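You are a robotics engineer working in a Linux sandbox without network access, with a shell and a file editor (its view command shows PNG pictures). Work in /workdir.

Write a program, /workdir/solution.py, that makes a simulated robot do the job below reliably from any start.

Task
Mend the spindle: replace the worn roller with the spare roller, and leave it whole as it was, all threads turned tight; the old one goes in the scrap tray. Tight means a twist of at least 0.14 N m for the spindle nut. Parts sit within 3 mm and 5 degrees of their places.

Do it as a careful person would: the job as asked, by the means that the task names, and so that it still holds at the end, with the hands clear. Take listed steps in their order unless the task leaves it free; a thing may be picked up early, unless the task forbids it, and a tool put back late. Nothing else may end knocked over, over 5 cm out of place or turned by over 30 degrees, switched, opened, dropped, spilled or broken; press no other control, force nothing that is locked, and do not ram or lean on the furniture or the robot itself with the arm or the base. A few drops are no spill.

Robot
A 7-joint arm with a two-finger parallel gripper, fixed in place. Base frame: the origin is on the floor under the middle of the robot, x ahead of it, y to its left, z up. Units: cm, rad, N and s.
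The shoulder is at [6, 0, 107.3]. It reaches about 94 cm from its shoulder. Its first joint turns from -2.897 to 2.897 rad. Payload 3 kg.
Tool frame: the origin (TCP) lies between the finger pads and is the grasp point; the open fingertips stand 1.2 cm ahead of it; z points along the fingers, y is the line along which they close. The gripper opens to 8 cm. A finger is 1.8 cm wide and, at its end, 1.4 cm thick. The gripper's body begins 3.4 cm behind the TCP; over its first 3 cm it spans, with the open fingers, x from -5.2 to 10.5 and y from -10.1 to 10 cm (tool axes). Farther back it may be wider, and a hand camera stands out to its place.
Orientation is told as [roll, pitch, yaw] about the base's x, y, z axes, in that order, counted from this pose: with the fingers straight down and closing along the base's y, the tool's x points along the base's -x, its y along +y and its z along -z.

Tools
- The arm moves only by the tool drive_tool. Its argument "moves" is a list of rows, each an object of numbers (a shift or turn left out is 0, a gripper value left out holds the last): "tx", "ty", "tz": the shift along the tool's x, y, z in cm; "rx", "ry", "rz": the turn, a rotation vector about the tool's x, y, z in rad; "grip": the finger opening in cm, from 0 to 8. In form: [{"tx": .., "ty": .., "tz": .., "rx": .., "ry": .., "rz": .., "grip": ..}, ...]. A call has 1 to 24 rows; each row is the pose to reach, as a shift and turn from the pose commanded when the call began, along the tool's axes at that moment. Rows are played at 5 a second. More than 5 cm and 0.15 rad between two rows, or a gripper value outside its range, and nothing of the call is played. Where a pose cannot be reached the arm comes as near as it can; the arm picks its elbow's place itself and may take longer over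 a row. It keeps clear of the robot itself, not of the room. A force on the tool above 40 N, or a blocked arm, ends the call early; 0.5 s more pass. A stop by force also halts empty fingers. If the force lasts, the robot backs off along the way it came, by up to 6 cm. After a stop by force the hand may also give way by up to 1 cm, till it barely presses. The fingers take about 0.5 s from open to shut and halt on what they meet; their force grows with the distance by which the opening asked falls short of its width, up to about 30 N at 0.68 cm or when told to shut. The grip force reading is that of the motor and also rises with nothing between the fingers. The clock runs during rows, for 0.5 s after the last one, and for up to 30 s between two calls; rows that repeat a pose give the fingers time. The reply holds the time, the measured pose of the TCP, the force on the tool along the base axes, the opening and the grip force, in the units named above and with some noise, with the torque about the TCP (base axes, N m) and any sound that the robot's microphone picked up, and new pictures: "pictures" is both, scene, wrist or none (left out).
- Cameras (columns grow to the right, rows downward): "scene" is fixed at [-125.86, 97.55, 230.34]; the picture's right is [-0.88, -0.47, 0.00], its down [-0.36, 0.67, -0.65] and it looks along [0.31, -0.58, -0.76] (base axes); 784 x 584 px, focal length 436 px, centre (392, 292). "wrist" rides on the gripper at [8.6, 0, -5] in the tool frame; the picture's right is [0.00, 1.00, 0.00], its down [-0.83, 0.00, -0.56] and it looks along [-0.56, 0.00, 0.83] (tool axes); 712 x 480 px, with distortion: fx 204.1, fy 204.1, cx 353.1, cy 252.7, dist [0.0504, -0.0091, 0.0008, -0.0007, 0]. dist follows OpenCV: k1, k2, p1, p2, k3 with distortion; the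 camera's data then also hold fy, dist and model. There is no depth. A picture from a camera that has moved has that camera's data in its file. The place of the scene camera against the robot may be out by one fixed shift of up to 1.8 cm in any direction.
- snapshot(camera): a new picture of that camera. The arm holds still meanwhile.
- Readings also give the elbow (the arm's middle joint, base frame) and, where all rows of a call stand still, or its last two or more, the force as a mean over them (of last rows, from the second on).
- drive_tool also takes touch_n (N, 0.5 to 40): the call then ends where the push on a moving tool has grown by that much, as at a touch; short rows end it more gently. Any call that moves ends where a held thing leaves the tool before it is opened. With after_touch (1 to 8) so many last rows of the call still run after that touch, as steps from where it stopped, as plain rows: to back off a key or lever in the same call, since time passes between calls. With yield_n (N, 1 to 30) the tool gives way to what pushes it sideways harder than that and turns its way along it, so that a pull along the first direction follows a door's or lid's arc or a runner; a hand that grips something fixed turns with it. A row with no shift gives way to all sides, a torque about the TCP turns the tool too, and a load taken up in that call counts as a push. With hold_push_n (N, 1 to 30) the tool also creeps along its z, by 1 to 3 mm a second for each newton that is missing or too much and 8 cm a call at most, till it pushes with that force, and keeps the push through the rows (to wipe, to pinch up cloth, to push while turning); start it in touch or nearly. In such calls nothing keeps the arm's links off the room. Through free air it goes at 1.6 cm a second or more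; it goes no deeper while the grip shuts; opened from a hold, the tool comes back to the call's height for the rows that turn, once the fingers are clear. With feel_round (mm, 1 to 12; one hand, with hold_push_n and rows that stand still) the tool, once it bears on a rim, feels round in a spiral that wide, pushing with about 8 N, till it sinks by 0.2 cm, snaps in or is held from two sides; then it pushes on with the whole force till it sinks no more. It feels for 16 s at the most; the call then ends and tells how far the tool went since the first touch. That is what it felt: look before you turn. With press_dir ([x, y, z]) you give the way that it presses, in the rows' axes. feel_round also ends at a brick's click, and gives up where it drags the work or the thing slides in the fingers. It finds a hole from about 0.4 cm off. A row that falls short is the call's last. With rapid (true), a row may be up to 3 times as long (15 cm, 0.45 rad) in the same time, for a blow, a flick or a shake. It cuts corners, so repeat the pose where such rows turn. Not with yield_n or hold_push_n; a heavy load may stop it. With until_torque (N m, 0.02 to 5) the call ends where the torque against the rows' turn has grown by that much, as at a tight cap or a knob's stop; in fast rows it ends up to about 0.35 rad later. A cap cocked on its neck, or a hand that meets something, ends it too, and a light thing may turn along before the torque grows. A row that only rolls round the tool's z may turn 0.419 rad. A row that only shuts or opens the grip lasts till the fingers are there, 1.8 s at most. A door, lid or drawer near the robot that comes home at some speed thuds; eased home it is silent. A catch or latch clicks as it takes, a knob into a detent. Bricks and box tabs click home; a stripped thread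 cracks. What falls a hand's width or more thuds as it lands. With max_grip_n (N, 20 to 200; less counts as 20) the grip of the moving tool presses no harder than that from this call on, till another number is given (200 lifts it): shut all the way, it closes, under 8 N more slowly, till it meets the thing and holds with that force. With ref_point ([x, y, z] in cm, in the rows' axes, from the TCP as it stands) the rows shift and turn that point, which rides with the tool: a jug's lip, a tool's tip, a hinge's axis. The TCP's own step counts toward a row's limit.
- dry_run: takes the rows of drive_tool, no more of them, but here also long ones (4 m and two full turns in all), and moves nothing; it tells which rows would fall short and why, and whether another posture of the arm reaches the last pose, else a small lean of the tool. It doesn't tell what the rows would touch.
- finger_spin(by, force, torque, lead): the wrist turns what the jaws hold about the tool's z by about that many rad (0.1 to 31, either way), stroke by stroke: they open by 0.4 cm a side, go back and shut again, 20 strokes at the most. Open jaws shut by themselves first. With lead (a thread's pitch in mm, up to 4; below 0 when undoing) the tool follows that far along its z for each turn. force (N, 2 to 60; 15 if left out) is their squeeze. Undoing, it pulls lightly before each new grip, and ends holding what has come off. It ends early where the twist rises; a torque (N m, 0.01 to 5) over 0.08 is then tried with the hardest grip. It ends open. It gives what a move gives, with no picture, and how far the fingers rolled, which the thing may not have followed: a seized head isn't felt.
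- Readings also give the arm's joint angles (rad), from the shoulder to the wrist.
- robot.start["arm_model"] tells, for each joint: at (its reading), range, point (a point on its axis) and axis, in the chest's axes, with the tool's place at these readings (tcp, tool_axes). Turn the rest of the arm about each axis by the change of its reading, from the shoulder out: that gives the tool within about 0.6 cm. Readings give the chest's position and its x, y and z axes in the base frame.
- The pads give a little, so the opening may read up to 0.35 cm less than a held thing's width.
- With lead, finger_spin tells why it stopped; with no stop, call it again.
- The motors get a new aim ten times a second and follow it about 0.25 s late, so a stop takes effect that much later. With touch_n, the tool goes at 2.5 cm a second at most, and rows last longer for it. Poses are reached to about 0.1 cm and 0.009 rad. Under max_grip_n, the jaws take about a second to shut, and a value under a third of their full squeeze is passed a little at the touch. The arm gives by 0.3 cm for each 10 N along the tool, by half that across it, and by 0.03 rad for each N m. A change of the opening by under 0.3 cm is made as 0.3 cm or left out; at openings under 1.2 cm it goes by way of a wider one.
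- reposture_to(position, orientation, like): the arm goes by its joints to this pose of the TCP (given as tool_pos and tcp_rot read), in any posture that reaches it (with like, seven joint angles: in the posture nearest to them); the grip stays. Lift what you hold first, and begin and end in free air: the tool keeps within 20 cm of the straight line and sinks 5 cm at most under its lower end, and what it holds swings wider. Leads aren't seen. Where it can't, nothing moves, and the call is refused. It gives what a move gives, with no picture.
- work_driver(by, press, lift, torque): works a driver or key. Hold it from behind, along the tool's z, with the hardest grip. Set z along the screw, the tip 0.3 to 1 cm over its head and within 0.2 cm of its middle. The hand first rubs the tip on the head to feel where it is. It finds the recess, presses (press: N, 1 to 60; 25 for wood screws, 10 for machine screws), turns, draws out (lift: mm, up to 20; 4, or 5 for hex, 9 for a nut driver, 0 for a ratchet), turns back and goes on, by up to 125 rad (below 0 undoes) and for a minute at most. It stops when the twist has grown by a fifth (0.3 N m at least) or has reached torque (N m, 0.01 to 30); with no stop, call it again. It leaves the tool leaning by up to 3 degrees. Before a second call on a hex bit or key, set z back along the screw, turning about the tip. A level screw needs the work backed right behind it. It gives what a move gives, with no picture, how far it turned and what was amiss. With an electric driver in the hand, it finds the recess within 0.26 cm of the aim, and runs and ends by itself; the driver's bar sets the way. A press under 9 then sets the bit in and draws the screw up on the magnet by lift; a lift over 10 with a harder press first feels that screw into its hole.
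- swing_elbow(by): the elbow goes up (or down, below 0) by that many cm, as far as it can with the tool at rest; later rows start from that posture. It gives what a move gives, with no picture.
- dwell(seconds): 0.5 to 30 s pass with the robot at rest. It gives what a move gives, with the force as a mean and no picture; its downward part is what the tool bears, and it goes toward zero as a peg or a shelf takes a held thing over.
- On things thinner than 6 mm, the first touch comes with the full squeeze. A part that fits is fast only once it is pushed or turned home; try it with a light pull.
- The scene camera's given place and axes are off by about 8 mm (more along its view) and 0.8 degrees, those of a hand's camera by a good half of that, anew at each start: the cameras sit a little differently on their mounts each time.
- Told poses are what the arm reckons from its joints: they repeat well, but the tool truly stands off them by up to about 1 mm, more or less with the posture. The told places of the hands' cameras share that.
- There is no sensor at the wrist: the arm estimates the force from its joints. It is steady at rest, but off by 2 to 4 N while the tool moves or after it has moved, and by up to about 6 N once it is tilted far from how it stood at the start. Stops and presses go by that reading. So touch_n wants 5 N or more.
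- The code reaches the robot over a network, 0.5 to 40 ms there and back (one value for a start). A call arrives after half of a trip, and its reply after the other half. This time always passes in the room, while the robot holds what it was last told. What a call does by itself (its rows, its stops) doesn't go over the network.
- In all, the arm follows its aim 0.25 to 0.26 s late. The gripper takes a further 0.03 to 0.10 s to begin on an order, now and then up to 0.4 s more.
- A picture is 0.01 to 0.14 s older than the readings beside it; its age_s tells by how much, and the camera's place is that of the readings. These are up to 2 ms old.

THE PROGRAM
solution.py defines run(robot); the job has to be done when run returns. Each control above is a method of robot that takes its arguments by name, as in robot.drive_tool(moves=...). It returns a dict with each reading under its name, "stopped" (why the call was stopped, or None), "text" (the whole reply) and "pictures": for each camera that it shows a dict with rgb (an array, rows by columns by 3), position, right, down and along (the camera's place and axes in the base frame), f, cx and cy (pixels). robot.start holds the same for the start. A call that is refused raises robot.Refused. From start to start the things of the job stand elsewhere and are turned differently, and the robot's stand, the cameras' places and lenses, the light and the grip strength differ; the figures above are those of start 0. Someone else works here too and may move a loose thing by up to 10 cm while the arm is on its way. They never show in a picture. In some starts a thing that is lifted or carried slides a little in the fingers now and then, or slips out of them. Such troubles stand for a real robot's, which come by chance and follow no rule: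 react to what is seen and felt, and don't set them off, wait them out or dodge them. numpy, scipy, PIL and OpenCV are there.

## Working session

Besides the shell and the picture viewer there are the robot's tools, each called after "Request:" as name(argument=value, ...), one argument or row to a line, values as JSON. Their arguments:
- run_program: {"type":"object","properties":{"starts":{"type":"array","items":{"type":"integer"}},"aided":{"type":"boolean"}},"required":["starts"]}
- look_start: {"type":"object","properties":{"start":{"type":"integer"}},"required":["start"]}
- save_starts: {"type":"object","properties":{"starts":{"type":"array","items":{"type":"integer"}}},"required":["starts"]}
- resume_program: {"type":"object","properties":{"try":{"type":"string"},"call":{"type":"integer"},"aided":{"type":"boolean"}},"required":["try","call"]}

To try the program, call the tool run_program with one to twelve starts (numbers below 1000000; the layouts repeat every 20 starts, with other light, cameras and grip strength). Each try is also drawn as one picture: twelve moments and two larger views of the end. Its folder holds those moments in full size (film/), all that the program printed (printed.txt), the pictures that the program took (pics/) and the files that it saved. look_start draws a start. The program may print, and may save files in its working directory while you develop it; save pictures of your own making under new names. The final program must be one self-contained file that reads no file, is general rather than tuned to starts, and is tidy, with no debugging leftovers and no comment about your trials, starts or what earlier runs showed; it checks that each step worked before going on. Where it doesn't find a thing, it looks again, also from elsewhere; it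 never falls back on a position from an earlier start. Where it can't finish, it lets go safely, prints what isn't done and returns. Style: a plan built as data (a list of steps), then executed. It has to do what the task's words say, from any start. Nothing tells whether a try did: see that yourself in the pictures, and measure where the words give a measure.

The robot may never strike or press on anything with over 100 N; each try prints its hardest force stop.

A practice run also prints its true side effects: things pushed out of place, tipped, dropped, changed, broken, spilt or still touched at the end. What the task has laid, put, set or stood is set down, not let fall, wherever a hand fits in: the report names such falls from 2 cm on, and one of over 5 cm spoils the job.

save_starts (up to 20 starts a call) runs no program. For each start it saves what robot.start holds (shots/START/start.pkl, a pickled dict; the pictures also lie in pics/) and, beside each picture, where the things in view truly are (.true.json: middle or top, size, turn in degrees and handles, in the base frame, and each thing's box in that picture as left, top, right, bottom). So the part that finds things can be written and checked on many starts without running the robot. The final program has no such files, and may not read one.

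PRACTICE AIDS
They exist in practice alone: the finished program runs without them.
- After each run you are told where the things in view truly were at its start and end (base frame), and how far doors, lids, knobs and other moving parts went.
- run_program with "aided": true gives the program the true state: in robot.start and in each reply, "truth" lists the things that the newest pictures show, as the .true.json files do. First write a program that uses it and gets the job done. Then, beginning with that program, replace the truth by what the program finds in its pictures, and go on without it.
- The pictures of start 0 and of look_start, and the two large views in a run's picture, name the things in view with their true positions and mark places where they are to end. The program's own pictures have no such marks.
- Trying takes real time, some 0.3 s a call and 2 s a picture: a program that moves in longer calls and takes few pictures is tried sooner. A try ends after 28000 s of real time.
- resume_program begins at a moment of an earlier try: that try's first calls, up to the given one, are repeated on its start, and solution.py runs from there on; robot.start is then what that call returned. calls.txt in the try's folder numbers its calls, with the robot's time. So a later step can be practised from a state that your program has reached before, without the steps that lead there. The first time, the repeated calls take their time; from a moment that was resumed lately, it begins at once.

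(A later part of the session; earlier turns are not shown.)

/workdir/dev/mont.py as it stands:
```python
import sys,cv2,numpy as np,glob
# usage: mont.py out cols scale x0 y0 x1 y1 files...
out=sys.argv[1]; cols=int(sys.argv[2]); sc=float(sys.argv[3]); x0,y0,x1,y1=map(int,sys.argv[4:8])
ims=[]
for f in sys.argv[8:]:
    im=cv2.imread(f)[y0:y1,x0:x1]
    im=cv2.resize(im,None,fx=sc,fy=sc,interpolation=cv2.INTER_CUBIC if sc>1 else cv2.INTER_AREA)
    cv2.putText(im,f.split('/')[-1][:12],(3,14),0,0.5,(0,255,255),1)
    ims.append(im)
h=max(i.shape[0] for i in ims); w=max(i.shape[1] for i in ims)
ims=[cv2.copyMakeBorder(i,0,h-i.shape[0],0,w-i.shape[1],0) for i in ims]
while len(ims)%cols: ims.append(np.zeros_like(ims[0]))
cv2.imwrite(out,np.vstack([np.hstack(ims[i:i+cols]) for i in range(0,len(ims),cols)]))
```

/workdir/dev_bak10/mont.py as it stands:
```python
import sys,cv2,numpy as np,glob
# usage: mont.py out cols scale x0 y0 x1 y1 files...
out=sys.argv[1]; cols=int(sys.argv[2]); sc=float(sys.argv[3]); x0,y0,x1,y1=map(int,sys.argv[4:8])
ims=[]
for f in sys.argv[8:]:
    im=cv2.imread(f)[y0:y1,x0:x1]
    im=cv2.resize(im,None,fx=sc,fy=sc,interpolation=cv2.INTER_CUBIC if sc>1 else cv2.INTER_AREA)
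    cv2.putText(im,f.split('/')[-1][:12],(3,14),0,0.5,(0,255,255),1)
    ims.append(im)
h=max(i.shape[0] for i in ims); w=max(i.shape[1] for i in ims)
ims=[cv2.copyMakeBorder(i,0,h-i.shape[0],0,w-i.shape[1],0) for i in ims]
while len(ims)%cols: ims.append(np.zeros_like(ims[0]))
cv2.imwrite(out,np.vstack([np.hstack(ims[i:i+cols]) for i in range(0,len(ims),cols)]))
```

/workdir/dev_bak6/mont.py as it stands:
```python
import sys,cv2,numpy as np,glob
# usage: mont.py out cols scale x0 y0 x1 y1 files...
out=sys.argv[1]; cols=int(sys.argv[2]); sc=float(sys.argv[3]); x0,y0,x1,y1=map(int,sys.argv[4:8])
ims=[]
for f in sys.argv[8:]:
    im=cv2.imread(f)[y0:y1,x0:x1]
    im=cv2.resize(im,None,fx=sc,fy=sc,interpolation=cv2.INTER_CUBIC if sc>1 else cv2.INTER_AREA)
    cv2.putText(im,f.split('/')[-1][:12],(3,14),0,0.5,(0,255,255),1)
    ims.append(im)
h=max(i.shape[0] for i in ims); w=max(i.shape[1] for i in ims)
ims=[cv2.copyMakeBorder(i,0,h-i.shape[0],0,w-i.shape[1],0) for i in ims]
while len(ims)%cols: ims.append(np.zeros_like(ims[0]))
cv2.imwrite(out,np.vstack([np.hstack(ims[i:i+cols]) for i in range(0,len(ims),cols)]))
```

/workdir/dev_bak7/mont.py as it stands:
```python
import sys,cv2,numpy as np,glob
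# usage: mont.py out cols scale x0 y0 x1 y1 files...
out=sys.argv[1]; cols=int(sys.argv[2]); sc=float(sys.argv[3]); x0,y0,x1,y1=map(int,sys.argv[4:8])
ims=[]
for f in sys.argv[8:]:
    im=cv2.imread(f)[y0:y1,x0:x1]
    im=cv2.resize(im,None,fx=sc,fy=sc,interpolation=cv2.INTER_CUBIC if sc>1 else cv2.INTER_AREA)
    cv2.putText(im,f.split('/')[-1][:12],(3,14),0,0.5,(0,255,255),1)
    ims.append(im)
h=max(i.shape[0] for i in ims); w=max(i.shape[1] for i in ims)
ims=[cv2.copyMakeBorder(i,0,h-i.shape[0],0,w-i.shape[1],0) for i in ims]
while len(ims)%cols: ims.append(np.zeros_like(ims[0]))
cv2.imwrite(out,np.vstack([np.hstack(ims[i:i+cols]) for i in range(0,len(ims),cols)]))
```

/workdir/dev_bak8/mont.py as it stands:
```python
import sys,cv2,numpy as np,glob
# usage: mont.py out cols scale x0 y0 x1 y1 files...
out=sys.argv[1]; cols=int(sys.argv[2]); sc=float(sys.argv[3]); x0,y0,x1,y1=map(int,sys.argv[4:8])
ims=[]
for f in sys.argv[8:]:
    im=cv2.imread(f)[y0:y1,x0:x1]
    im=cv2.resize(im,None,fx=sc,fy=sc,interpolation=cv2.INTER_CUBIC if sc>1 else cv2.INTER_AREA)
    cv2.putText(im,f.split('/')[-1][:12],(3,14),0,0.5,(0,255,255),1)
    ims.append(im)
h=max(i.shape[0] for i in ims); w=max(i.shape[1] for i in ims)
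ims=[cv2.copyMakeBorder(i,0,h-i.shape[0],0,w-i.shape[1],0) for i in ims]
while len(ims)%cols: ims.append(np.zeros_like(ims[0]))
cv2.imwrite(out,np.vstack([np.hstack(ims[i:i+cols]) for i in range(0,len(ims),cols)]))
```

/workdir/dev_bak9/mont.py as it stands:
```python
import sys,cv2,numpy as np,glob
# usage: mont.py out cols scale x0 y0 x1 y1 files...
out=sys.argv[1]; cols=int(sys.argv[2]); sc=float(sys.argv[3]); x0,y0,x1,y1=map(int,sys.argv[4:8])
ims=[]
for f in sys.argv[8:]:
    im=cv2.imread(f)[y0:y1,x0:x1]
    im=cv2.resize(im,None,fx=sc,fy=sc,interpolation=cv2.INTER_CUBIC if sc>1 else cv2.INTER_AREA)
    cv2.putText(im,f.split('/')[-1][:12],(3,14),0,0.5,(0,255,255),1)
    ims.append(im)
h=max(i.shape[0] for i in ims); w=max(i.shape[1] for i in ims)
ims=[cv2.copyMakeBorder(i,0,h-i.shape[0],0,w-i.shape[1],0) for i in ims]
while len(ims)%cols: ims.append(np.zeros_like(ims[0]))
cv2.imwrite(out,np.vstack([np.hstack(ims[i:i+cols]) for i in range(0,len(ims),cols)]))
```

Request:
run_program(
  starts=[5007,5015,5017,5002,5008,5009,5013,5016,5018,5003,5010,5011],
)

```text
start 5007: the program ran to its end; ended at 884 s after 335 calls; force stops 0; side effects: none; picture: runs/048_start5007/film.png
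truly, at the start (base frame, cm): rubber roller middle [53.2, -60.2, 79.3], turned -135.0 degrees; spare roller middle [45.8, -55.4, 75.7], turned -160.0 degrees; rubber roller middle [53.2, -60.2, 88.5], turned -135.0 degrees; steel collar middle [53.2, -60.2, 90.7], turned -135.0 degrees; bronze bush middle [53.2, -60.2, 91.8], turned -135.0 degrees; spindle nut middle [53.2, -60.2, 93.1], turned -135.0 degrees; worn roller middle [53.2, -60.2, 83.9], turned -135.0 degrees; scrap tray top [63.8, -49.6, 74.4], turned -135.0 degrees
truly, at the end (base frame, cm): rubber roller middle [53.2, -60.3, 79.3], turned -135.0 degrees; spare roller middle [53.2, -60.2, 83.9], turned -169.0 degrees; rubber roller middle [53.2, -60.2, 88.5], turned -135.0 degrees; steel collar middle [53.2, -60.2, 90.7], turned -146.0 degrees; bronze bush middle [53.2, -60.2, 91.8], turned -134.0 degrees; spindle nut middle [53.2, -60.2, 93.1], turned -156.0 degrees; worn roller middle [64.0, -49.4, 76.1], turned -112.0 degrees; scrap tray top [63.9, -49.7, 74.4], turned -135.0 degrees; scrap tray middle [63.9, -49.7, 75.5], turned -135.0 degrees
truly, parts that move: brown mailer left inner wall turns from 90 (shut) to 0 (open) degrees: 0 at the start, 0 to 0 on the way, 0 at the end; brown mailer left wall top turns from 90 (shut) to 0 (open) degrees: 0 at the start, 0 to 0 on the way, 0 at the end; brown mailer left outer wall turns from 90 (shut) to 0 (open) degrees: -0 at the start, -0 to -0 on the way, -0 at the end; brown mailer left front ear turns from 90 (shut) to 0 (open) degrees: -0 at the start, -0 to -0 on the way, -0 at the end; brown mailer left back ear turns from 90 (shut) to 0 (open) degrees: 0 at the start, 0 to 0 on the way, 0 at the end
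The spindle is mended.

start 5015: the program ran to its end; ended at 929 s after 363 calls; force stops 0; side effects: none; picture: runs/048_start5015/film.png
truly, at the start (base frame, cm): rubber roller middle [75.2, -5.0, 79.3], turned -90.0 degrees; spare roller middle [76.6, -27.7, 75.7], turned -154.0 degrees; nylon spacer middle [75.2, -5.0, 86.2], turned -90.0 degrees; rubber roller middle [75.2, -5.0, 88.5], turned -90.0 degrees; spindle nut middle [75.2, -5.0, 93.1], turned -90.0 degrees; worn roller middle [75.2, -5.0, 83.9], turned -90.0 degrees; scrap tray top [75.2, 10.0, 74.4], turned -90.0 degrees
truly, at the end (base frame, cm): rubber roller middle [75.2, -5.0, 79.3], turned -90.0 degrees; spare roller middle [75.2, -5.0, 83.9], turned -154.0 degrees; nylon spacer middle [75.2, -5.0, 86.2], turned -89.0 degrees; rubber roller middle [75.2, -5.0, 88.5], turned -90.0 degrees; steel collar middle [75.2, -5.0, 90.7], turned -91.0 degrees; bronze bush middle [75.2, -5.0, 91.8], turned -111.0 degrees; spindle nut middle [75.2, -5.0, 93.1], turned -96.0 degrees; worn roller middle [75.1, 10.3, 76.1], turned -66.0 degrees; scrap tray top [75.2, 10.0, 74.4], turned -90.0 degrees; scrap tray middle [75.2, 10.0, 75.5], turned -90.0 degrees
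truly, parts that move: brown mailer left inner wall turns from 90 (shut) to 0 (open) degrees: 0 at the start, 0 to 0 on the way, 0 at the end; brown mailer left outer wall turns from 90 (shut) to 0 (open) degrees: -0 at the start, -0 to -0 on the way, -0 at the end; brown mailer left front ear turns from 90 (shut) to 0 (open) degrees: -0 at the start, -0 to -0 on the way, -0 at the end; brown mailer left back ear turns from 90 (shut) to 0 (open) degrees: 0 at the start, 0 to 0 on the way, 0 at the end; brown mailer left wall top turns from 90 (shut) to 0 (open) degrees: 0 at the start, 0 to 0 on the way, 0 at the end; brown mailer left lid wing turns from 90 (shut) to 0 (open) degrees: 0 at the start, 0 to 0 on the way, 0 at the end
The spindle is mended.

start 5017: the program ran to its end; ended at 960 s after 383 calls; force stops 0; side effects: none; picture: runs/048_start5017/film.png
truly, at the start (base frame, cm): rubber roller middle [28.4, 70.9, 79.3], turned -45.0 degrees; spare roller middle [25.5, 53.8, 75.7], turned -122.0 degrees; nylon spacer middle [28.4, 70.9, 86.2], turned -45.0 degrees; rubber roller middle [28.4, 70.9, 88.5], turned -45.0 degrees; steel collar middle [28.4, 70.9, 90.7], turned -45.0 degrees; bronze bush middle [28.4, 70.9, 91.8], turned -45.0 degrees; spindle nut middle [28.4, 70.9, 93.1], turned -45.0 degrees; worn roller middle [28.4, 70.9, 83.9], turned -45.0 degrees; scrap tray top [17.8, 81.5, 74.4], turned -45.0 degrees
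truly, at the end (base frame, cm): rubber roller middle [28.4, 70.9, 79.3], turned -45.0 degrees; spare roller middle [28.4, 70.8, 83.9], turned -120.0 degrees; rubber roller middle [28.4, 70.9, 88.5], turned -46.0 degrees; steel collar middle [28.4, 70.9, 90.7], turned 14.0 degrees; bronze bush middle [28.4, 70.9, 91.8], turned -84.0 degrees; spindle nut middle [28.4, 70.9, 93.1], turned 8.0 degrees; worn roller middle [17.4, 81.2, 76.1], turned -24.0 degrees; scrap tray top [17.8, 81.5, 74.4], turned -45.0 degrees; scrap tray middle [17.8, 81.5, 75.5], turned -45.0 degrees
truly, parts that move: brown mailer left front ear turns from 90 (shut) to 0 (open) degrees: -0 at the start, -0 to -0 on the way, -0 at the end; brown mailer front wall turns from 90 (shut) to 0 (open) degrees: 0 at the start, 0 to 0 on the way, 0 at the end; brown mailer left inner wall turns from 90 (shut) to 0 (open) degrees: 0 at the start, 0 to 0 on the way, 0 at the end; brown mailer left wall top turns from 90 (shut) to 0 (open) degrees: 0 at the start, 0 to 0 on the way, 0 at the end; brown mailer left outer wall turns from 90 (shut) to 0 (open) degrees: -0 at the start, -0 to -0 on the way, -0 at the end; brown mailer left back ear turns from 90 (shut) to 0 (open) degrees: 0 at the start, 0 to 0 on the way, 0 at the end; brown mailer left lid wing turns from 90 (shut) to 0 (open) degrees: 0 at the start, 0 to 0 on the way, 0 at the end
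The spindle is mended.

start 5002: the program ran to its end; ended at 915 s after 342 calls; force stops 0; side effects: none; picture: runs/048_start5002/film.png
truly, at the start (base frame, cm): rubber roller middle [0.0, 70.2, 79.3], turned 0.0 degrees; spare roller middle [10.5, 75.7, 75.7], turned 52.0 degrees; rubber roller middle [0.0, 70.2, 88.5], turned 0.0 degrees; worn roller middle [0.0, 70.2, 83.9], turned 0.0 degrees; scrap tray top [-0.9, 59.4, 74.4], turned -162.0 degrees
truly, at the end (base frame, cm): rubber roller middle [0.0, 70.2, 79.3], turned 0.0 degrees; spare roller middle [0.0, 70.2, 83.9], turned -84.0 degrees; rubber roller middle [0.0, 70.2, 88.5], turned 0.0 degrees; steel collar middle [0.0, 70.2, 90.7], turned 0.0 degrees; bronze bush middle [0.0, 70.2, 91.8], turned 1.0 degrees; spindle nut middle [0.0, 70.2, 93.1], turned 161.0 degrees; worn roller middle [-1.1, 59.4, 76.1], turned 1.0 degrees; scrap tray top [-0.9, 59.4, 74.4], turned -162.0 degrees; scrap tray middle [-0.9, 59.4, 75.5], turned -162.0 degrees
truly, parts that move: brown mailer left inner wall turns from 90 (shut) to 0 (open) degrees: 0 at the start, 0 to 0 on the way, 0 at the end; brown mailer left outer wall turns from 90 (shut) to 0 (open) degrees: -0 at the start, -0 to -0 on the way, -0 at the end; brown mailer left front ear turns from 90 (shut) to 0 (open) degrees: -0 at the start, -0 to -0 on the way, -0 at the end; brown mailer left back ear turns from 90 (shut) to 0 (open) degrees: 0 at the start, 0 to 0 on the way, 0 at the end; brown mailer left lid wing turns from 90 (shut) to 0 (open) degrees: 0 at the start, 0 to 0 on the way, 0 at the end
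The spindle is mended.

start 5008: the program ran to its end; ended at 902 s after 345 calls; force stops 0; side effects: none; picture: runs/048_start5008/film.png
truly, at the start (base frame, cm): rubber roller middle [49.6, -56.7, 79.3], turned -135.0 degrees; spare roller middle [25.6, -57.7, 75.7], turned -150.0 degrees; rubber roller middle [49.6, -56.7, 88.5], turned -135.0 degrees; steel collar middle [49.6, -56.7, 90.7], turned -135.0 degrees; bronze bush middle [49.6, -56.7, 91.8], turned -135.0 degrees; spindle nut middle [49.6, -56.7, 93.1], turned -135.0 degrees; worn roller middle [49.6, -56.7, 83.9], turned -135.0 degrees; scrap tray top [60.2, -46.1, 74.4], turned -135.0 degrees
truly, at the end (base frame, cm): rubber roller middle [49.6, -56.7, 79.3], turned -135.0 degrees; spare roller middle [49.7, -56.7, 83.9], turned -142.0 degrees; rubber roller middle [49.6, -56.7, 88.5], turned -135.0 degrees; steel collar middle [49.7, -56.7, 90.7], turned -136.0 degrees; bronze bush middle [49.7, -56.7, 91.8], turned -133.0 degrees; spindle nut middle [49.6, -56.7, 93.1], turned 52.0 degrees; worn roller middle [60.2, -45.8, 76.1], turned -111.0 degrees; scrap tray top [60.3, -46.1, 74.4], turned -135.0 degrees; scrap tray middle [60.3, -46.1, 75.5], turned -135.0 degrees
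truly, parts that move: brown mailer left inner wall turns from 90 (shut) to 0 (open) degrees: 0 at the start, 0 to 0 on the way, 0 at the end; brown mailer left wall top turns from 90 (shut) to 0 (open) degrees: 0 at the start, 0 to 0 on the way, 0 at the end; brown mailer left outer wall turns from 90 (shut) to 0 (open) degrees: -0 at the start, -0 to -0 on the way, -0 at the end; brown mailer left front ear turns from 90 (shut) to 0 (open) degrees: -0 at the start, -0 to -0 on the way, -0 at the end
The spindle is mended.

start 5009: the program ran to its end; ended at 947 s after 370 calls; force stops 0; side effects: none; picture: runs/048_start5009/film.png
truly, at the start (base frame, cm): rubber roller middle [20.0, 70.2, 79.3], turned 0.0 degrees; spare roller middle [10.7, 70.9, 75.7], turned -131.0 degrees; rubber roller middle [20.0, 70.2, 88.5], turned 0.0 degrees; steel collar middle [20.0, 70.2, 90.7], turned 0.0 degrees; bronze bush middle [20.0, 70.2, 91.8], turned 0.0 degrees; spindle nut middle [20.0, 70.2, 93.1], turned 0.0 degrees; worn roller middle [20.0, 70.2, 83.9], turned 0.0 degrees; scrap tray top [21.8, 59.9, 74.4], turned -88.0 degrees
truly, at the end (base frame, cm): rubber roller middle [20.0, 70.2, 79.3], turned 0.0 degrees; spare roller middle [20.0, 70.2, 83.9], turned -138.0 degrees; rubber roller middle [20.0, 70.2, 88.5], turned 4.0 degrees; steel collar middle [20.0, 70.2, 90.7], turned -1.0 degrees; bronze bush middle [20.0, 70.2, 91.8], turned -4.0 degrees; spindle nut middle [20.0, 70.2, 93.1], turned 131.0 degrees; worn roller middle [21.3, 59.8, 76.1], turned 8.0 degrees; scrap tray top [21.8, 59.9, 74.4], turned -88.0 degrees; scrap tray middle [21.8, 59.9, 75.5], turned -88.0 degrees
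truly, parts that move: brown mailer left inner wall turns from 90 (shut) to 0 (open) degrees: 0 at the start, 0 to 0 on the way, 0 at the end; brown mailer left wall top turns from 90 (shut) to 0 (open) degrees: 0 at the start, 0 to 0 on the way, 0 at the end; brown mailer left outer wall turns from 90 (shut) to 0 (open) degrees: -0 at the start, -0 to -0 on the way, -0 at the end; brown mailer left front ear turns from 90 (shut) to 0 (open) degrees: -0 at the start, -0 to -0 on the way, -0 at the end; brown mailer left back ear turns from 90 (shut) to 0 (open) degrees: 0 at the start, 0 to 0 on the way, 0 at the end
The spindle is mended.

start 5013: the program ran to its end; ended at 893 s after 346 calls; force stops 0; side effects: none; picture: runs/048_start5013/film.png
truly, at the start (base frame, cm): rubber roller middle [60.2, 50.0, 79.3], turned -90.0 degrees; spare roller middle [50.4, 36.0, 75.7], turned 131.0 degrees; rubber roller middle [60.2, 50.0, 88.5], turned -90.0 degrees; steel collar middle [60.2, 50.0, 90.7], turned -90.0 degrees; bronze bush middle [60.2, 50.0, 91.8], turned -90.0 degrees; spindle nut middle [60.2, 50.0, 93.1], turned -90.0 degrees; worn roller middle [60.2, 50.0, 83.9], turned -90.0 degrees; scrap tray top [60.2, 65.0, 74.4], turned -90.0 degrees
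truly, at the end (base frame, cm): rubber roller middle [60.2, 50.0, 79.3], turned -90.0 degrees; spare roller middle [60.2, 50.0, 83.9], turned 117.0 degrees; rubber roller middle [60.2, 50.0, 88.5], turned -90.0 degrees; steel collar middle [60.2, 50.0, 90.7], turned -90.0 degrees; bronze bush middle [60.2, 50.0, 91.8], turned -84.0 degrees; spindle nut middle [60.2, 50.0, 93.1], turned -95.0 degrees; worn roller middle [60.0, 65.1, 76.1], turned -60.0 degrees; scrap tray top [60.2, 65.0, 74.4], turned -90.0 degrees; scrap tray middle [60.2, 65.0, 75.5], turned -90.0 degrees
truly, parts that move: brown mailer left outer wall turns from 90 (shut) to 0 (open) degrees: -0 at the start, -0 to -0 on the way, -0 at the end; brown mailer left front ear turns from 90 (shut) to 0 (open) degrees: -0 at the start, -0 to -0 on the way, -0 at the end; brown mailer left wall top turns from 90 (shut) to 0 (open) degrees: 0 at the start, 0 to 0 on the way, 0 at the end; brown mailer left back ear turns from 90 (shut) to 0 (open) degrees: 0 at the start, 0 to 0 on the way, 0 at the end; brown mailer left inner wall turns from 90 (shut) to 0 (open) degrees: 0 at the start, 0 to 0 on the way, 0 at the end; brown mailer front wall turns from 90 (shut) to 0 (open) degrees: 0 at the start, 0 to 0 on the way, 0 at the end
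The spindle is mended.

start 5016: the program ran to its end; ended at 909 s after 360 calls; force stops 0; side effects: none; picture: runs/048_start5016/film.png
truly, at the start (base frame, cm): rubber roller middle [53.2, 60.2, 79.3], turned -45.0 degrees; nylon spacer middle [53.2, 60.2, 81.6], turned -45.0 degrees; spare roller middle [55.9, 42.3, 75.7], turned -66.0 degrees; nylon spacer middle [53.2, 60.2, 86.2], turned -45.0 degrees; rubber roller middle [53.2, 60.2, 88.5], turned -45.0 degrees; steel collar middle [53.2, 60.2, 90.7], turned -45.0 degrees; bronze bush middle [53.2, 60.2, 91.8], turned -45.0 degrees; spindle nut middle [53.2, 60.2, 93.1], turned -45.0 degrees; worn roller middle [53.2, 60.2, 83.9], turned -45.0 degrees; scrap tray top [42.6, 70.9, 74.4], turned -45.0 degrees
truly, at the end (base frame, cm): rubber roller middle [53.2, 60.2, 79.3], turned -45.0 degrees; spare roller middle [53.1, 60.3, 83.9], turned -25.0 degrees; rubber roller middle [53.2, 60.3, 88.5], turned -46.0 degrees; steel collar middle [53.1, 60.2, 90.7], turned -44.0 degrees; bronze bush middle [53.2, 60.3, 91.8], turned -45.0 degrees; spindle nut middle [53.2, 60.2, 93.1], turned -71.0 degrees; worn roller middle [42.4, 70.8, 76.1], turned -35.0 degrees; scrap tray top [42.6, 70.9, 74.4], turned -45.0 degrees; scrap tray middle [42.6, 70.9, 75.5], turned -45.0 degrees
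truly, parts that move: brown mailer left inner wall turns from 90 (shut) to 0 (open) degrees: 0 at the start, 0 to 0 on the way, 0 at the end; brown mailer left outer wall turns from 90 (shut) to 0 (open) degrees: -0 at the start, -0 to -0 on the way, -0 at the end; brown mailer left back ear turns from 90 (shut) to 0 (open) degrees: 0 at the start, 0 to 0 on the way, 0 at the end; brown mailer left front ear turns from 90 (shut) to 0 (open) degrees: -0 at the start, -0 to -0 on the way, -0 at the end; brown mailer left wall top turns from 90 (shut) to 0 (open) degrees: 0 at the start, 0 to 0 on the way, 0 at the end
The spindle is mended.

start 5018: the program ran to its end; ended at 933 s after 359 calls; force stops 0; side effects: none; picture: runs/048_start5018/film.png
truly, at the start (base frame, cm): rubber roller middle [25.0, 65.2, 79.3], turned 0.0 degrees; spare roller middle [34.7, 66.4, 75.7], turned 11.0 degrees; rubber roller middle [25.0, 65.2, 88.5], turned 0.0 degrees; steel collar middle [25.0, 65.2, 90.7], turned 0.0 degrees; bronze bush middle [25.0, 65.2, 91.8], turned 0.0 degrees; spindle nut middle [25.0, 65.2, 93.1], turned 0.0 degrees; worn roller middle [25.0, 65.2, 83.9], turned 0.0 degrees; scrap tray top [29.3, 53.3, 74.4], turned 79.0 degrees; scrap tray middle [29.3, 53.3, 75.5], turned 79.0 degrees
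truly, at the end (base frame, cm): rubber roller middle [25.0, 65.2, 79.3], turned 0.0 degrees; spare roller middle [25.0, 65.2, 83.9], turned -148.0 degrees; rubber roller middle [25.0, 65.2, 88.5], turned -8.0 degrees; steel collar middle [25.0, 65.2, 90.7], turned 1.0 degrees; bronze bush middle [25.0, 65.2, 91.8], turned -2.0 degrees; spindle nut middle [25.0, 65.2, 93.1], turned -3.0 degrees; worn roller middle [28.7, 53.3, 76.1], turned 4.0 degrees; scrap tray top [29.3, 53.3, 74.4], turned 79.0 degrees; scrap tray middle [29.3, 53.3, 75.5], turned 79.0 degrees
truly, parts that move: brown mailer left inner wall turns from 90 (shut) to 0 (open) degrees: 0 at the start, 0 to 0 on the way, 0 at the end; brown mailer left wall top turns from 90 (shut) to 0 (open) degrees: 0 at the start, 0 to 0 on the way, 0 at the end
The spindle is mended.

start 5003: the program ran to its end; ended at 891 s after 345 calls; force stops 0; side effects: none; picture: runs/048_start5003/film.png
truly, at the start (base frame, cm): rubber roller middle [63.8, 35.5, 79.3], turned -45.0 degrees; spare roller middle [54.4, 42.9, 75.7], turned -141.0 degrees; nylon spacer middle [63.8, 35.5, 86.2], turned -45.0 degrees; rubber roller middle [63.8, 35.5, 88.5], turned -45.0 degrees; steel collar middle [63.8, 35.5, 90.7], turned -45.0 degrees; bronze bush middle [63.8, 35.5, 91.8], turned -45.0 degrees; spindle nut middle [63.8, 35.5, 93.1], turned -45.0 degrees; worn roller middle [63.8, 35.5, 83.9], turned -45.0 degrees; scrap tray top [78.1, 26.9, 74.4], turned -145.0 degrees
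truly, at the end (base frame, cm): rubber roller middle [63.8, 35.5, 79.3], turned -45.0 degrees; spare roller middle [63.8, 35.5, 83.9], turned -133.0 degrees; rubber roller middle [63.8, 35.5, 88.5], turned -45.0 degrees; steel collar middle [63.8, 35.5, 90.7], turned -45.0 degrees; bronze bush middle [63.8, 35.5, 91.8], turned -53.0 degrees; spindle nut middle [63.8, 35.5, 93.1], turned -45.0 degrees; worn roller middle [77.6, 27.0, 76.1], turned -22.0 degrees; scrap tray top [78.1, 26.9, 74.4], turned -145.0 degrees; scrap tray middle [78.1, 26.9, 75.5], turned -145.0 degrees; leaflet middle [93.9, 47.3, 87.3], turned -44.0 degrees; diary middle [89.1, 12.0, 74.8], turned -47.0 degrees; planner middle [97.4, 20.4, 74.8], turned -41.0 degrees; jotter middle [80.8, 3.7, 74.8], turned -42.0 degrees
truly, parts that move: brown mailer left inner wall turns from 90 (shut) to 0 (open) degrees: 0 at the start, 0 to 0 on the way, 0 at the end; brown mailer left wall top turns from 90 (shut) to 0 (open) degrees: 0 at the start, 0 to 0 on the way, 0 at the end; brown mailer left outer wall turns from 90 (shut) to 0 (open) degrees: -0 at the start, -0 to -0 on the way, -0 at the end; brown mailer left front ear turns from 90 (shut) to 0 (open) degrees: -0 at the start, -0 to -0 on the way, -0 at the end; brown mailer left back ear turns from 90 (shut) to 0 (open) degrees: 0 at the start, 0 to 0 on the way, 0 at the end
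The spindle is mended.

start 5010: the program ran to its end; ended at 913 s after 348 calls; force stops 0; side effects: none; picture: runs/048_start5010/film.png
truly, at the start (base frame, cm): rubber roller middle [35.5, 56.7, 79.3], turned -45.0 degrees; spare roller middle [50.1, 44.9, 75.7], turned 6.0 degrees; rubber roller middle [35.5, 56.7, 88.5], turned -45.0 degrees; steel collar middle [35.5, 56.7, 90.7], turned -45.0 degrees; bronze bush middle [35.5, 56.7, 91.8], turned -45.0 degrees; spindle nut middle [35.5, 56.7, 93.1], turned -45.0 degrees; worn roller middle [35.5, 56.7, 83.9], turned -45.0 degrees; scrap tray top [24.9, 67.3, 74.4], turned -45.0 degrees
truly, at the end (base frame, cm): rubber roller middle [35.5, 56.7, 79.3], turned -45.0 degrees; spare roller middle [35.5, 56.7, 83.9], turned 17.0 degrees; rubber roller middle [35.5, 56.7, 88.5], turned -45.0 degrees; steel collar middle [35.5, 56.7, 90.7], turned -44.0 degrees; bronze bush middle [35.5, 56.7, 91.8], turned -45.0 degrees; spindle nut middle [35.5, 56.7, 93.1], turned -21.0 degrees; worn roller middle [24.6, 67.2, 76.1], turned -33.0 degrees; scrap tray top [24.9, 67.4, 74.4], turned -45.0 degrees; scrap tray middle [24.9, 67.4, 75.5], turned -45.0 degrees
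truly, parts that move: brown mailer left front ear turns from 90 (shut) to 0 (open) degrees: -0 at the start, -0 to -0 on the way, -0 at the end; brown mailer left inner wall turns from 90 (shut) to 0 (open) degrees: 0 at the start, 0 to 0 on the way, 0 at the end; brown mailer left wall top turns from 90 (shut) to 0 (open) degrees: 0 at the start, 0 to 0 on the way, 0 at the end; brown mailer left outer wall turns from 90 (shut) to 0 (open) degrees: -0 at the start, -0 to -0 on the way, -0 at the end; brown mailer left back ear turns from 90 (shut) to 0 (open) degrees: 0 at the start, 0 to 0 on the way, 0 at the end
The spindle is mended.

start 5011: the program ran to its end; ended at 1020 s after 391 calls; force stops 0; side effects: none; picture: runs/048_start5011/film.png
truly, at the start (base frame, cm): rubber roller middle [28.4, 56.7, 79.3], turned -45.0 degrees; spare roller middle [26.7, 70.8, 75.7], turned 58.0 degrees; nylon spacer middle [28.4, 56.7, 86.2], turned -45.0 degrees; rubber roller middle [28.4, 56.7, 88.5], turned -45.0 degrees; steel collar middle [28.4, 56.7, 90.7], turned -45.0 degrees; bronze bush middle [28.4, 56.7, 91.8], turned -45.0 degrees; spindle nut middle [28.4, 56.7, 93.1], turned -45.0 degrees; worn roller middle [28.4, 56.7, 83.9], turned -45.0 degrees; scrap tray top [17.8, 67.3, 74.4], turned -45.0 degrees
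truly, at the end (base frame, cm): rubber roller middle [28.4, 56.7, 79.3], turned -45.0 degrees; spare roller middle [28.4, 56.7, 83.9], turned 20.0 degrees; rubber roller middle [28.4, 56.7, 88.5], turned -64.0 degrees; steel collar middle [28.4, 56.7, 90.7], turned -45.0 degrees; bronze bush middle [28.4, 56.7, 91.8], turned -46.0 degrees; spindle nut middle [28.4, 56.7, 93.1], turned -20.0 degrees; worn roller middle [17.5, 67.2, 76.1], turned -33.0 degrees; scrap tray top [17.8, 67.3, 74.4], turned -45.0 degrees; scrap tray middle [17.8, 67.3, 75.5], turned -45.0 degrees
truly, parts that move: brown mailer left front ear turns from 90 (shut) to 0 (open) degrees: -0 at the start, -0 to -0 on the way, -0 at the end; brown mailer left wall top turns from 90 (shut) to 0 (open) degrees: 0 at the start, 0 to 0 on the way, 0 at the end; brown mailer left inner wall turns from 90 (shut) to 0 (open) degrees: 0 at the start, 0 to 0 on the way, 0 at the end; brown mailer left outer wall turns from 90 (shut) to 0 (open) degrees: -0 at the start, -0 to -0 on the way, -0 at the end; brown mailer left back ear turns from 90 (shut) to 0 (open) degrees: 0 at the start, 0 to 0 on the way, 0 at the end
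The spindle is mended.
```

```bash
cd /workdir; for d in runs/048_start*; do echo "$d snaps $(grep -c snapshot $d/calls.txt) spins $(grep -c finger_spin $d/calls.txt) after-survey-snaps $(awk '/finger_spin/{f=1} f&&/snapshot/{n++} END{print n}' $d/calls.txt) $(cmp $d/solution.py solution.py && echo same)"; done; grep -n -i "trial\|start [0-9]\|earlier run\|debug\|open(\|pickle\|truth\|note(" solution.py; grep -n "print(" solution.py; python3 -m pyflakes solution.py 2>&1 | head
```

```text
runs/048_start5002 snaps 56 spins 6 after-survey-snaps 38 same
runs/048_start5003 snaps 55 spins 6 after-survey-snaps 37 same
runs/048_start5007 snaps 55 spins 6 after-survey-snaps 37 same
runs/048_start5008 snaps 56 spins 6 after-survey-snaps 38 same
runs/048_start5009 snaps 57 spins 6 after-survey-snaps 39 same
runs/048_start5010 snaps 57 spins 6 after-survey-snaps 39 same
runs/048_start5011 snaps 66 spins 6 after-survey-snaps 48 same
runs/048_start5013 snaps 55 spins 6 after-survey-snaps 37 same
runs/048_start5015 snaps 61 spins 6 after-survey-snaps 42 same
runs/048_start5016 snaps 58 spins 6 after-survey-snaps 39 same
runs/048_start5017 snaps 67 spins 6 after-survey-snaps 49 same
runs/048_start5018 snaps 61 spins 6 after-survey-snaps 43 same
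1673:            print(f"Stopped: {trouble}. Not done:", "; ".join(left.words for left in PLAN[index:]))
1675:    print("The spindle is mended.")
python3.13: No module named pyflakes
```

View /workdir/runs/048_start5007/film.png

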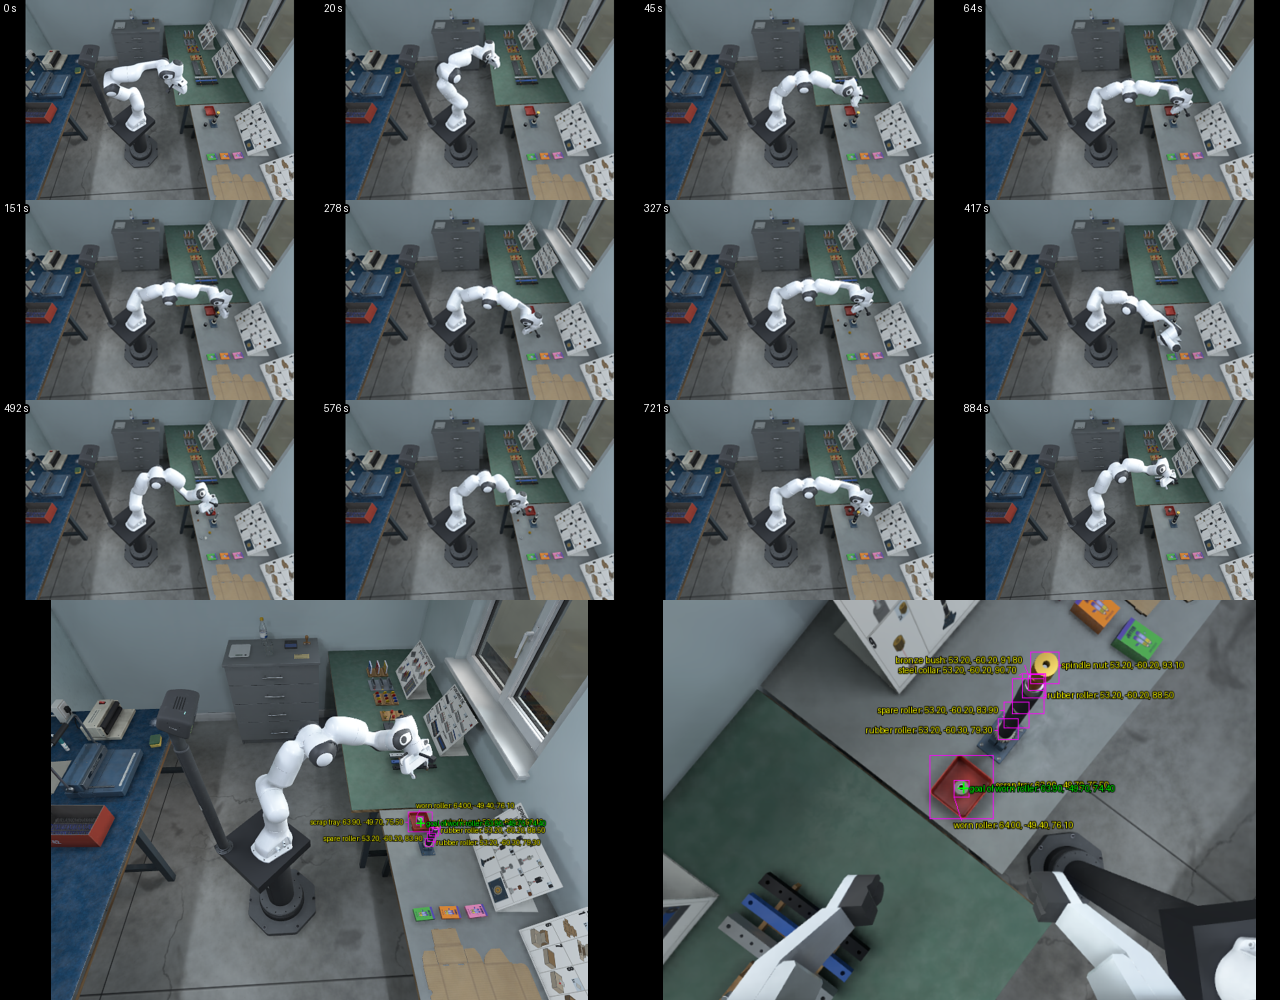

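```bash
cd /workdir; for s in 5011 5017 5015 5018; do P=runs/048_start$s/pics; python3 dev/mont.py /tmp/m_$s.png 8 0.28 0 0 712 480 $(ls $P/*_wrist.png | tail -n +20); done; python3 - <<'EOF'
import cv2,numpy as np
for a,b,o in (('5011','5017','A'),('5015','5018','B')):
    x,y=cv2.imread(f'/tmp/m_{a}.png'),cv2.imread(f'/tmp/m_{b}.png')
    cv2.imwrite(f'/tmp/m{o}.png',np.vstack([x,np.full((12,x.shape[1],3),255,np.uint8),y]))
EOF
```

```text
(no output)
```

View /tmp/mA.png

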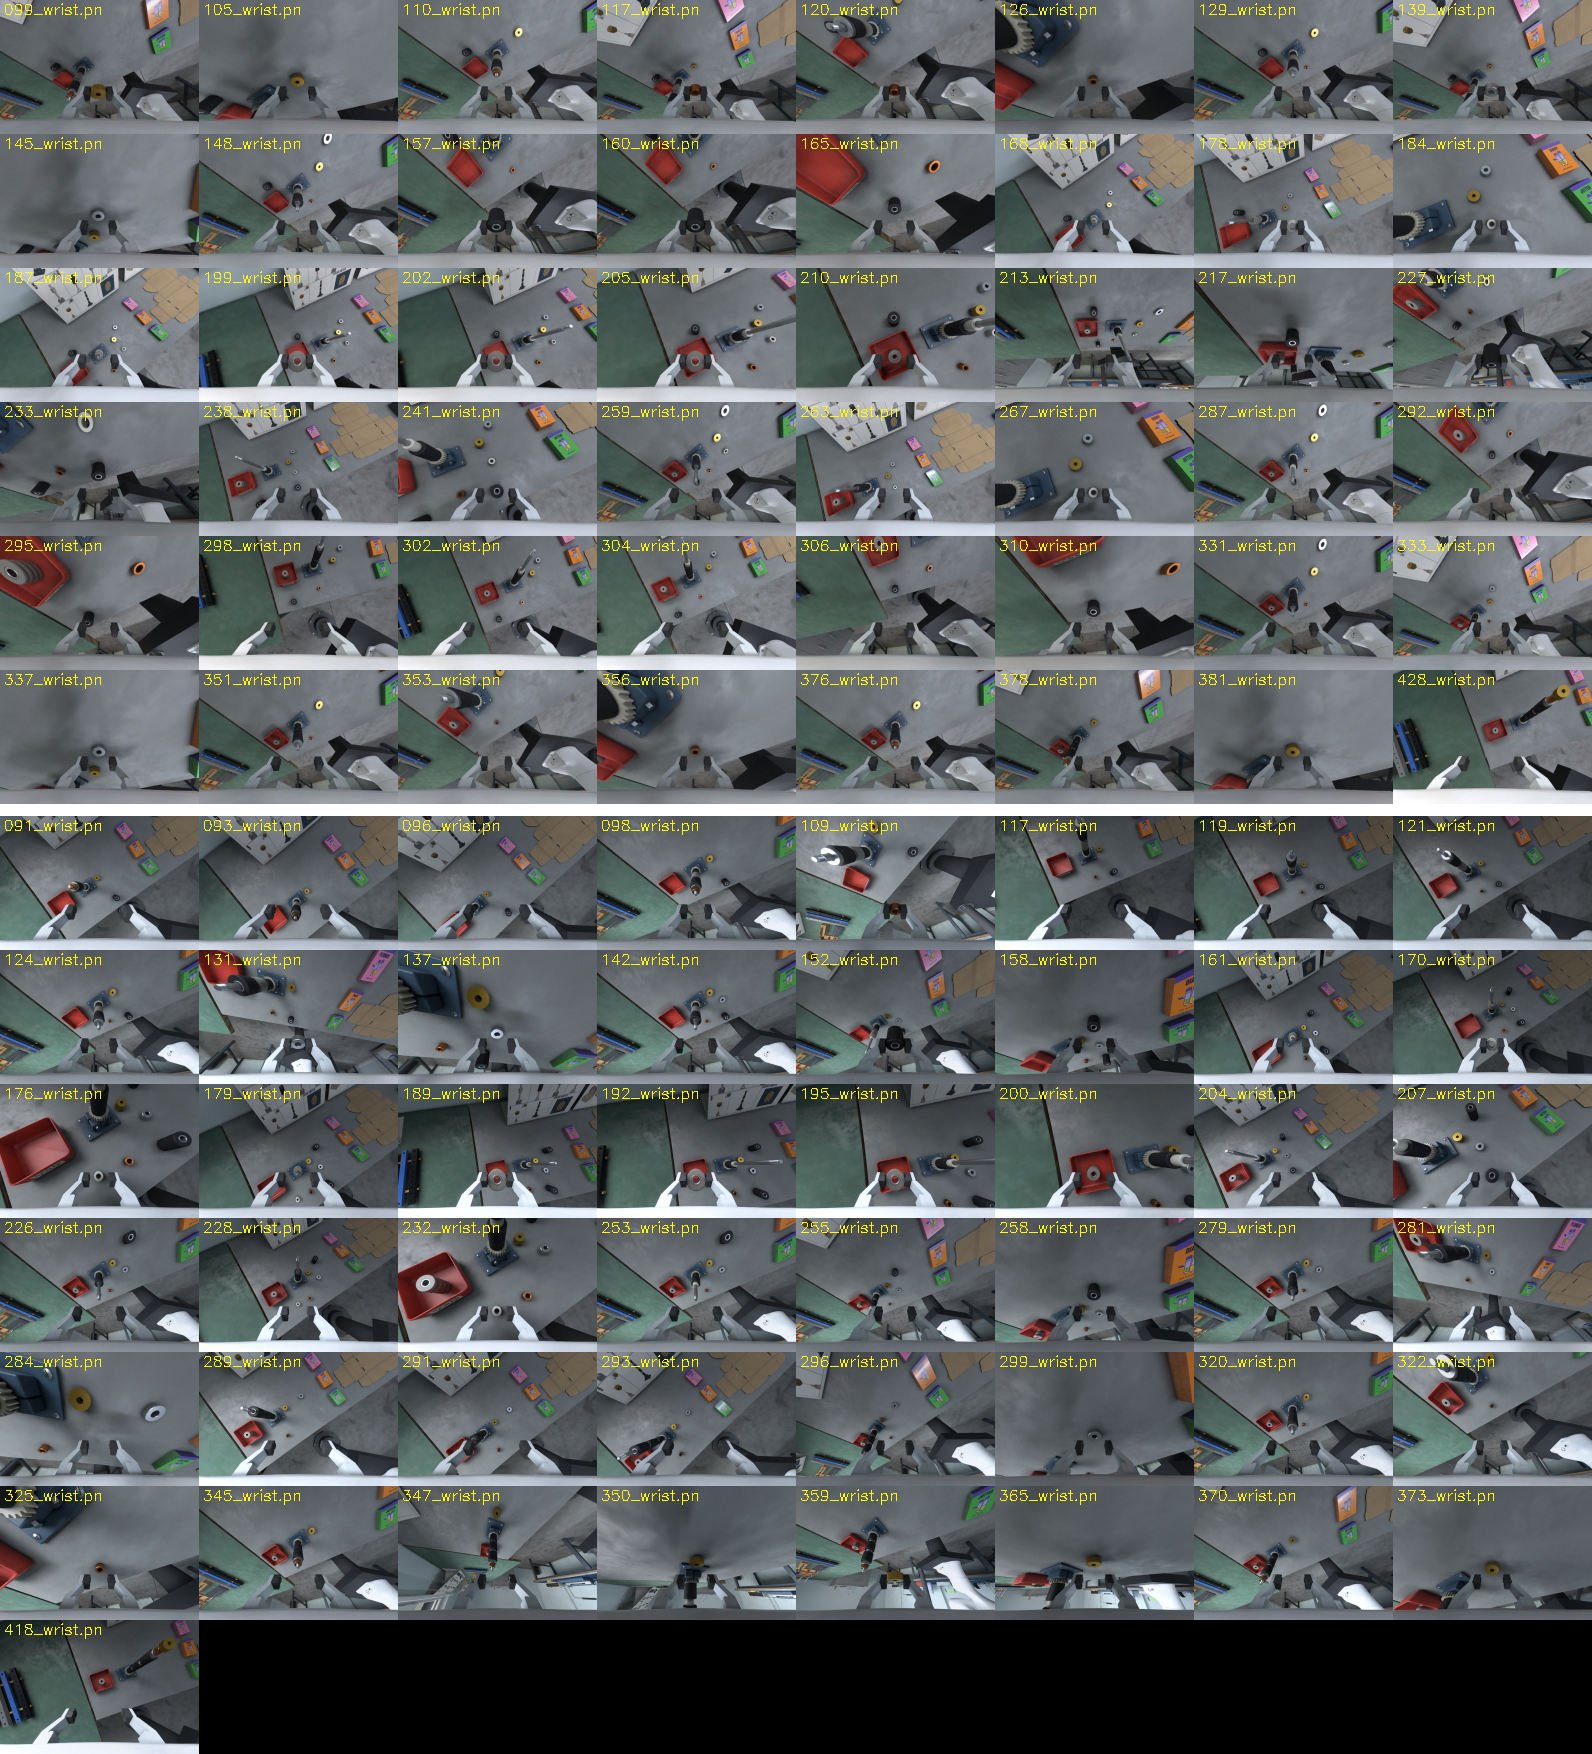

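View /tmp/mB.png

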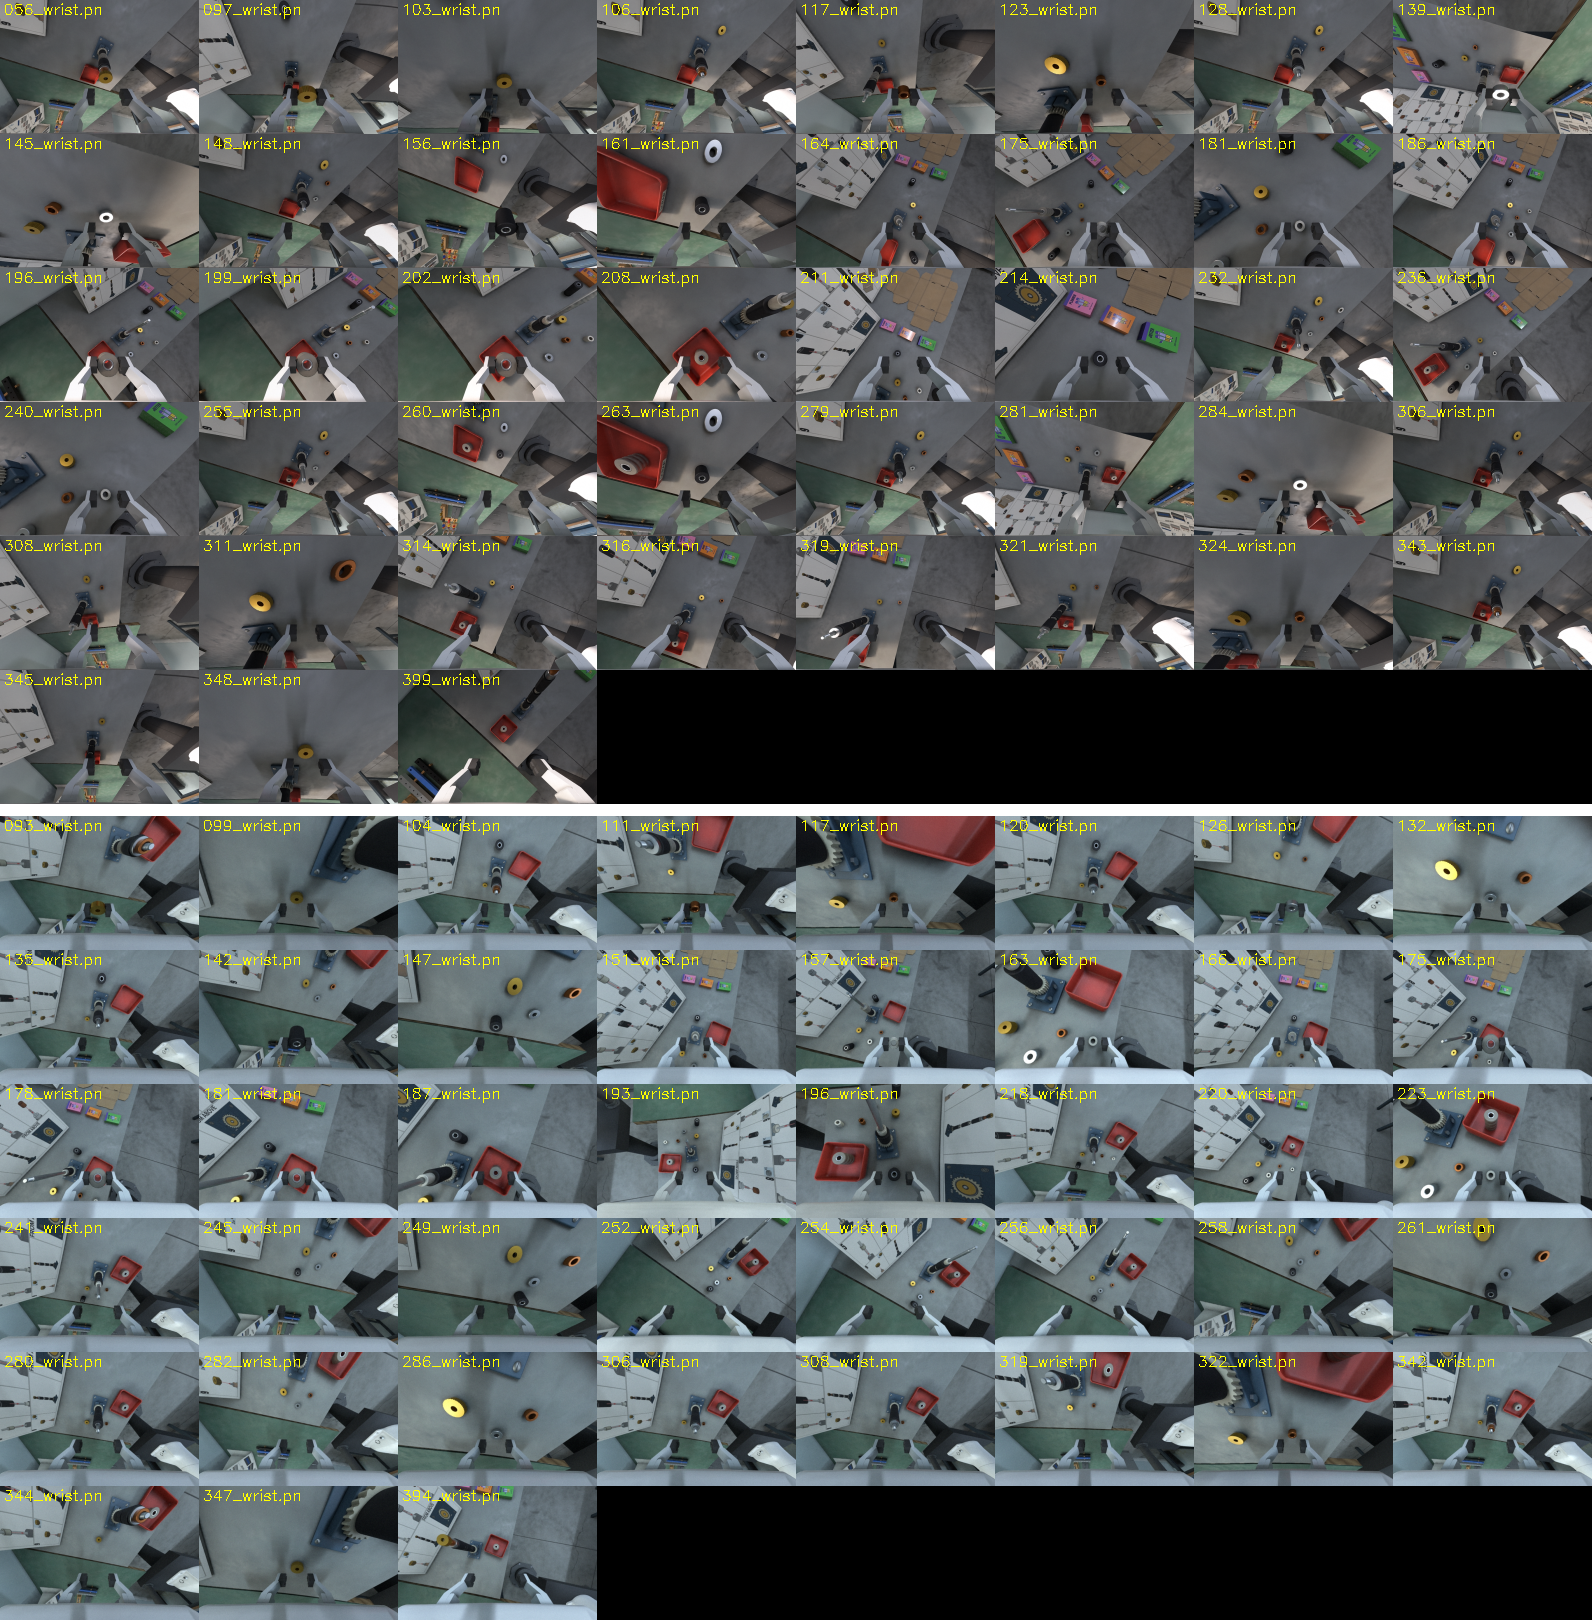

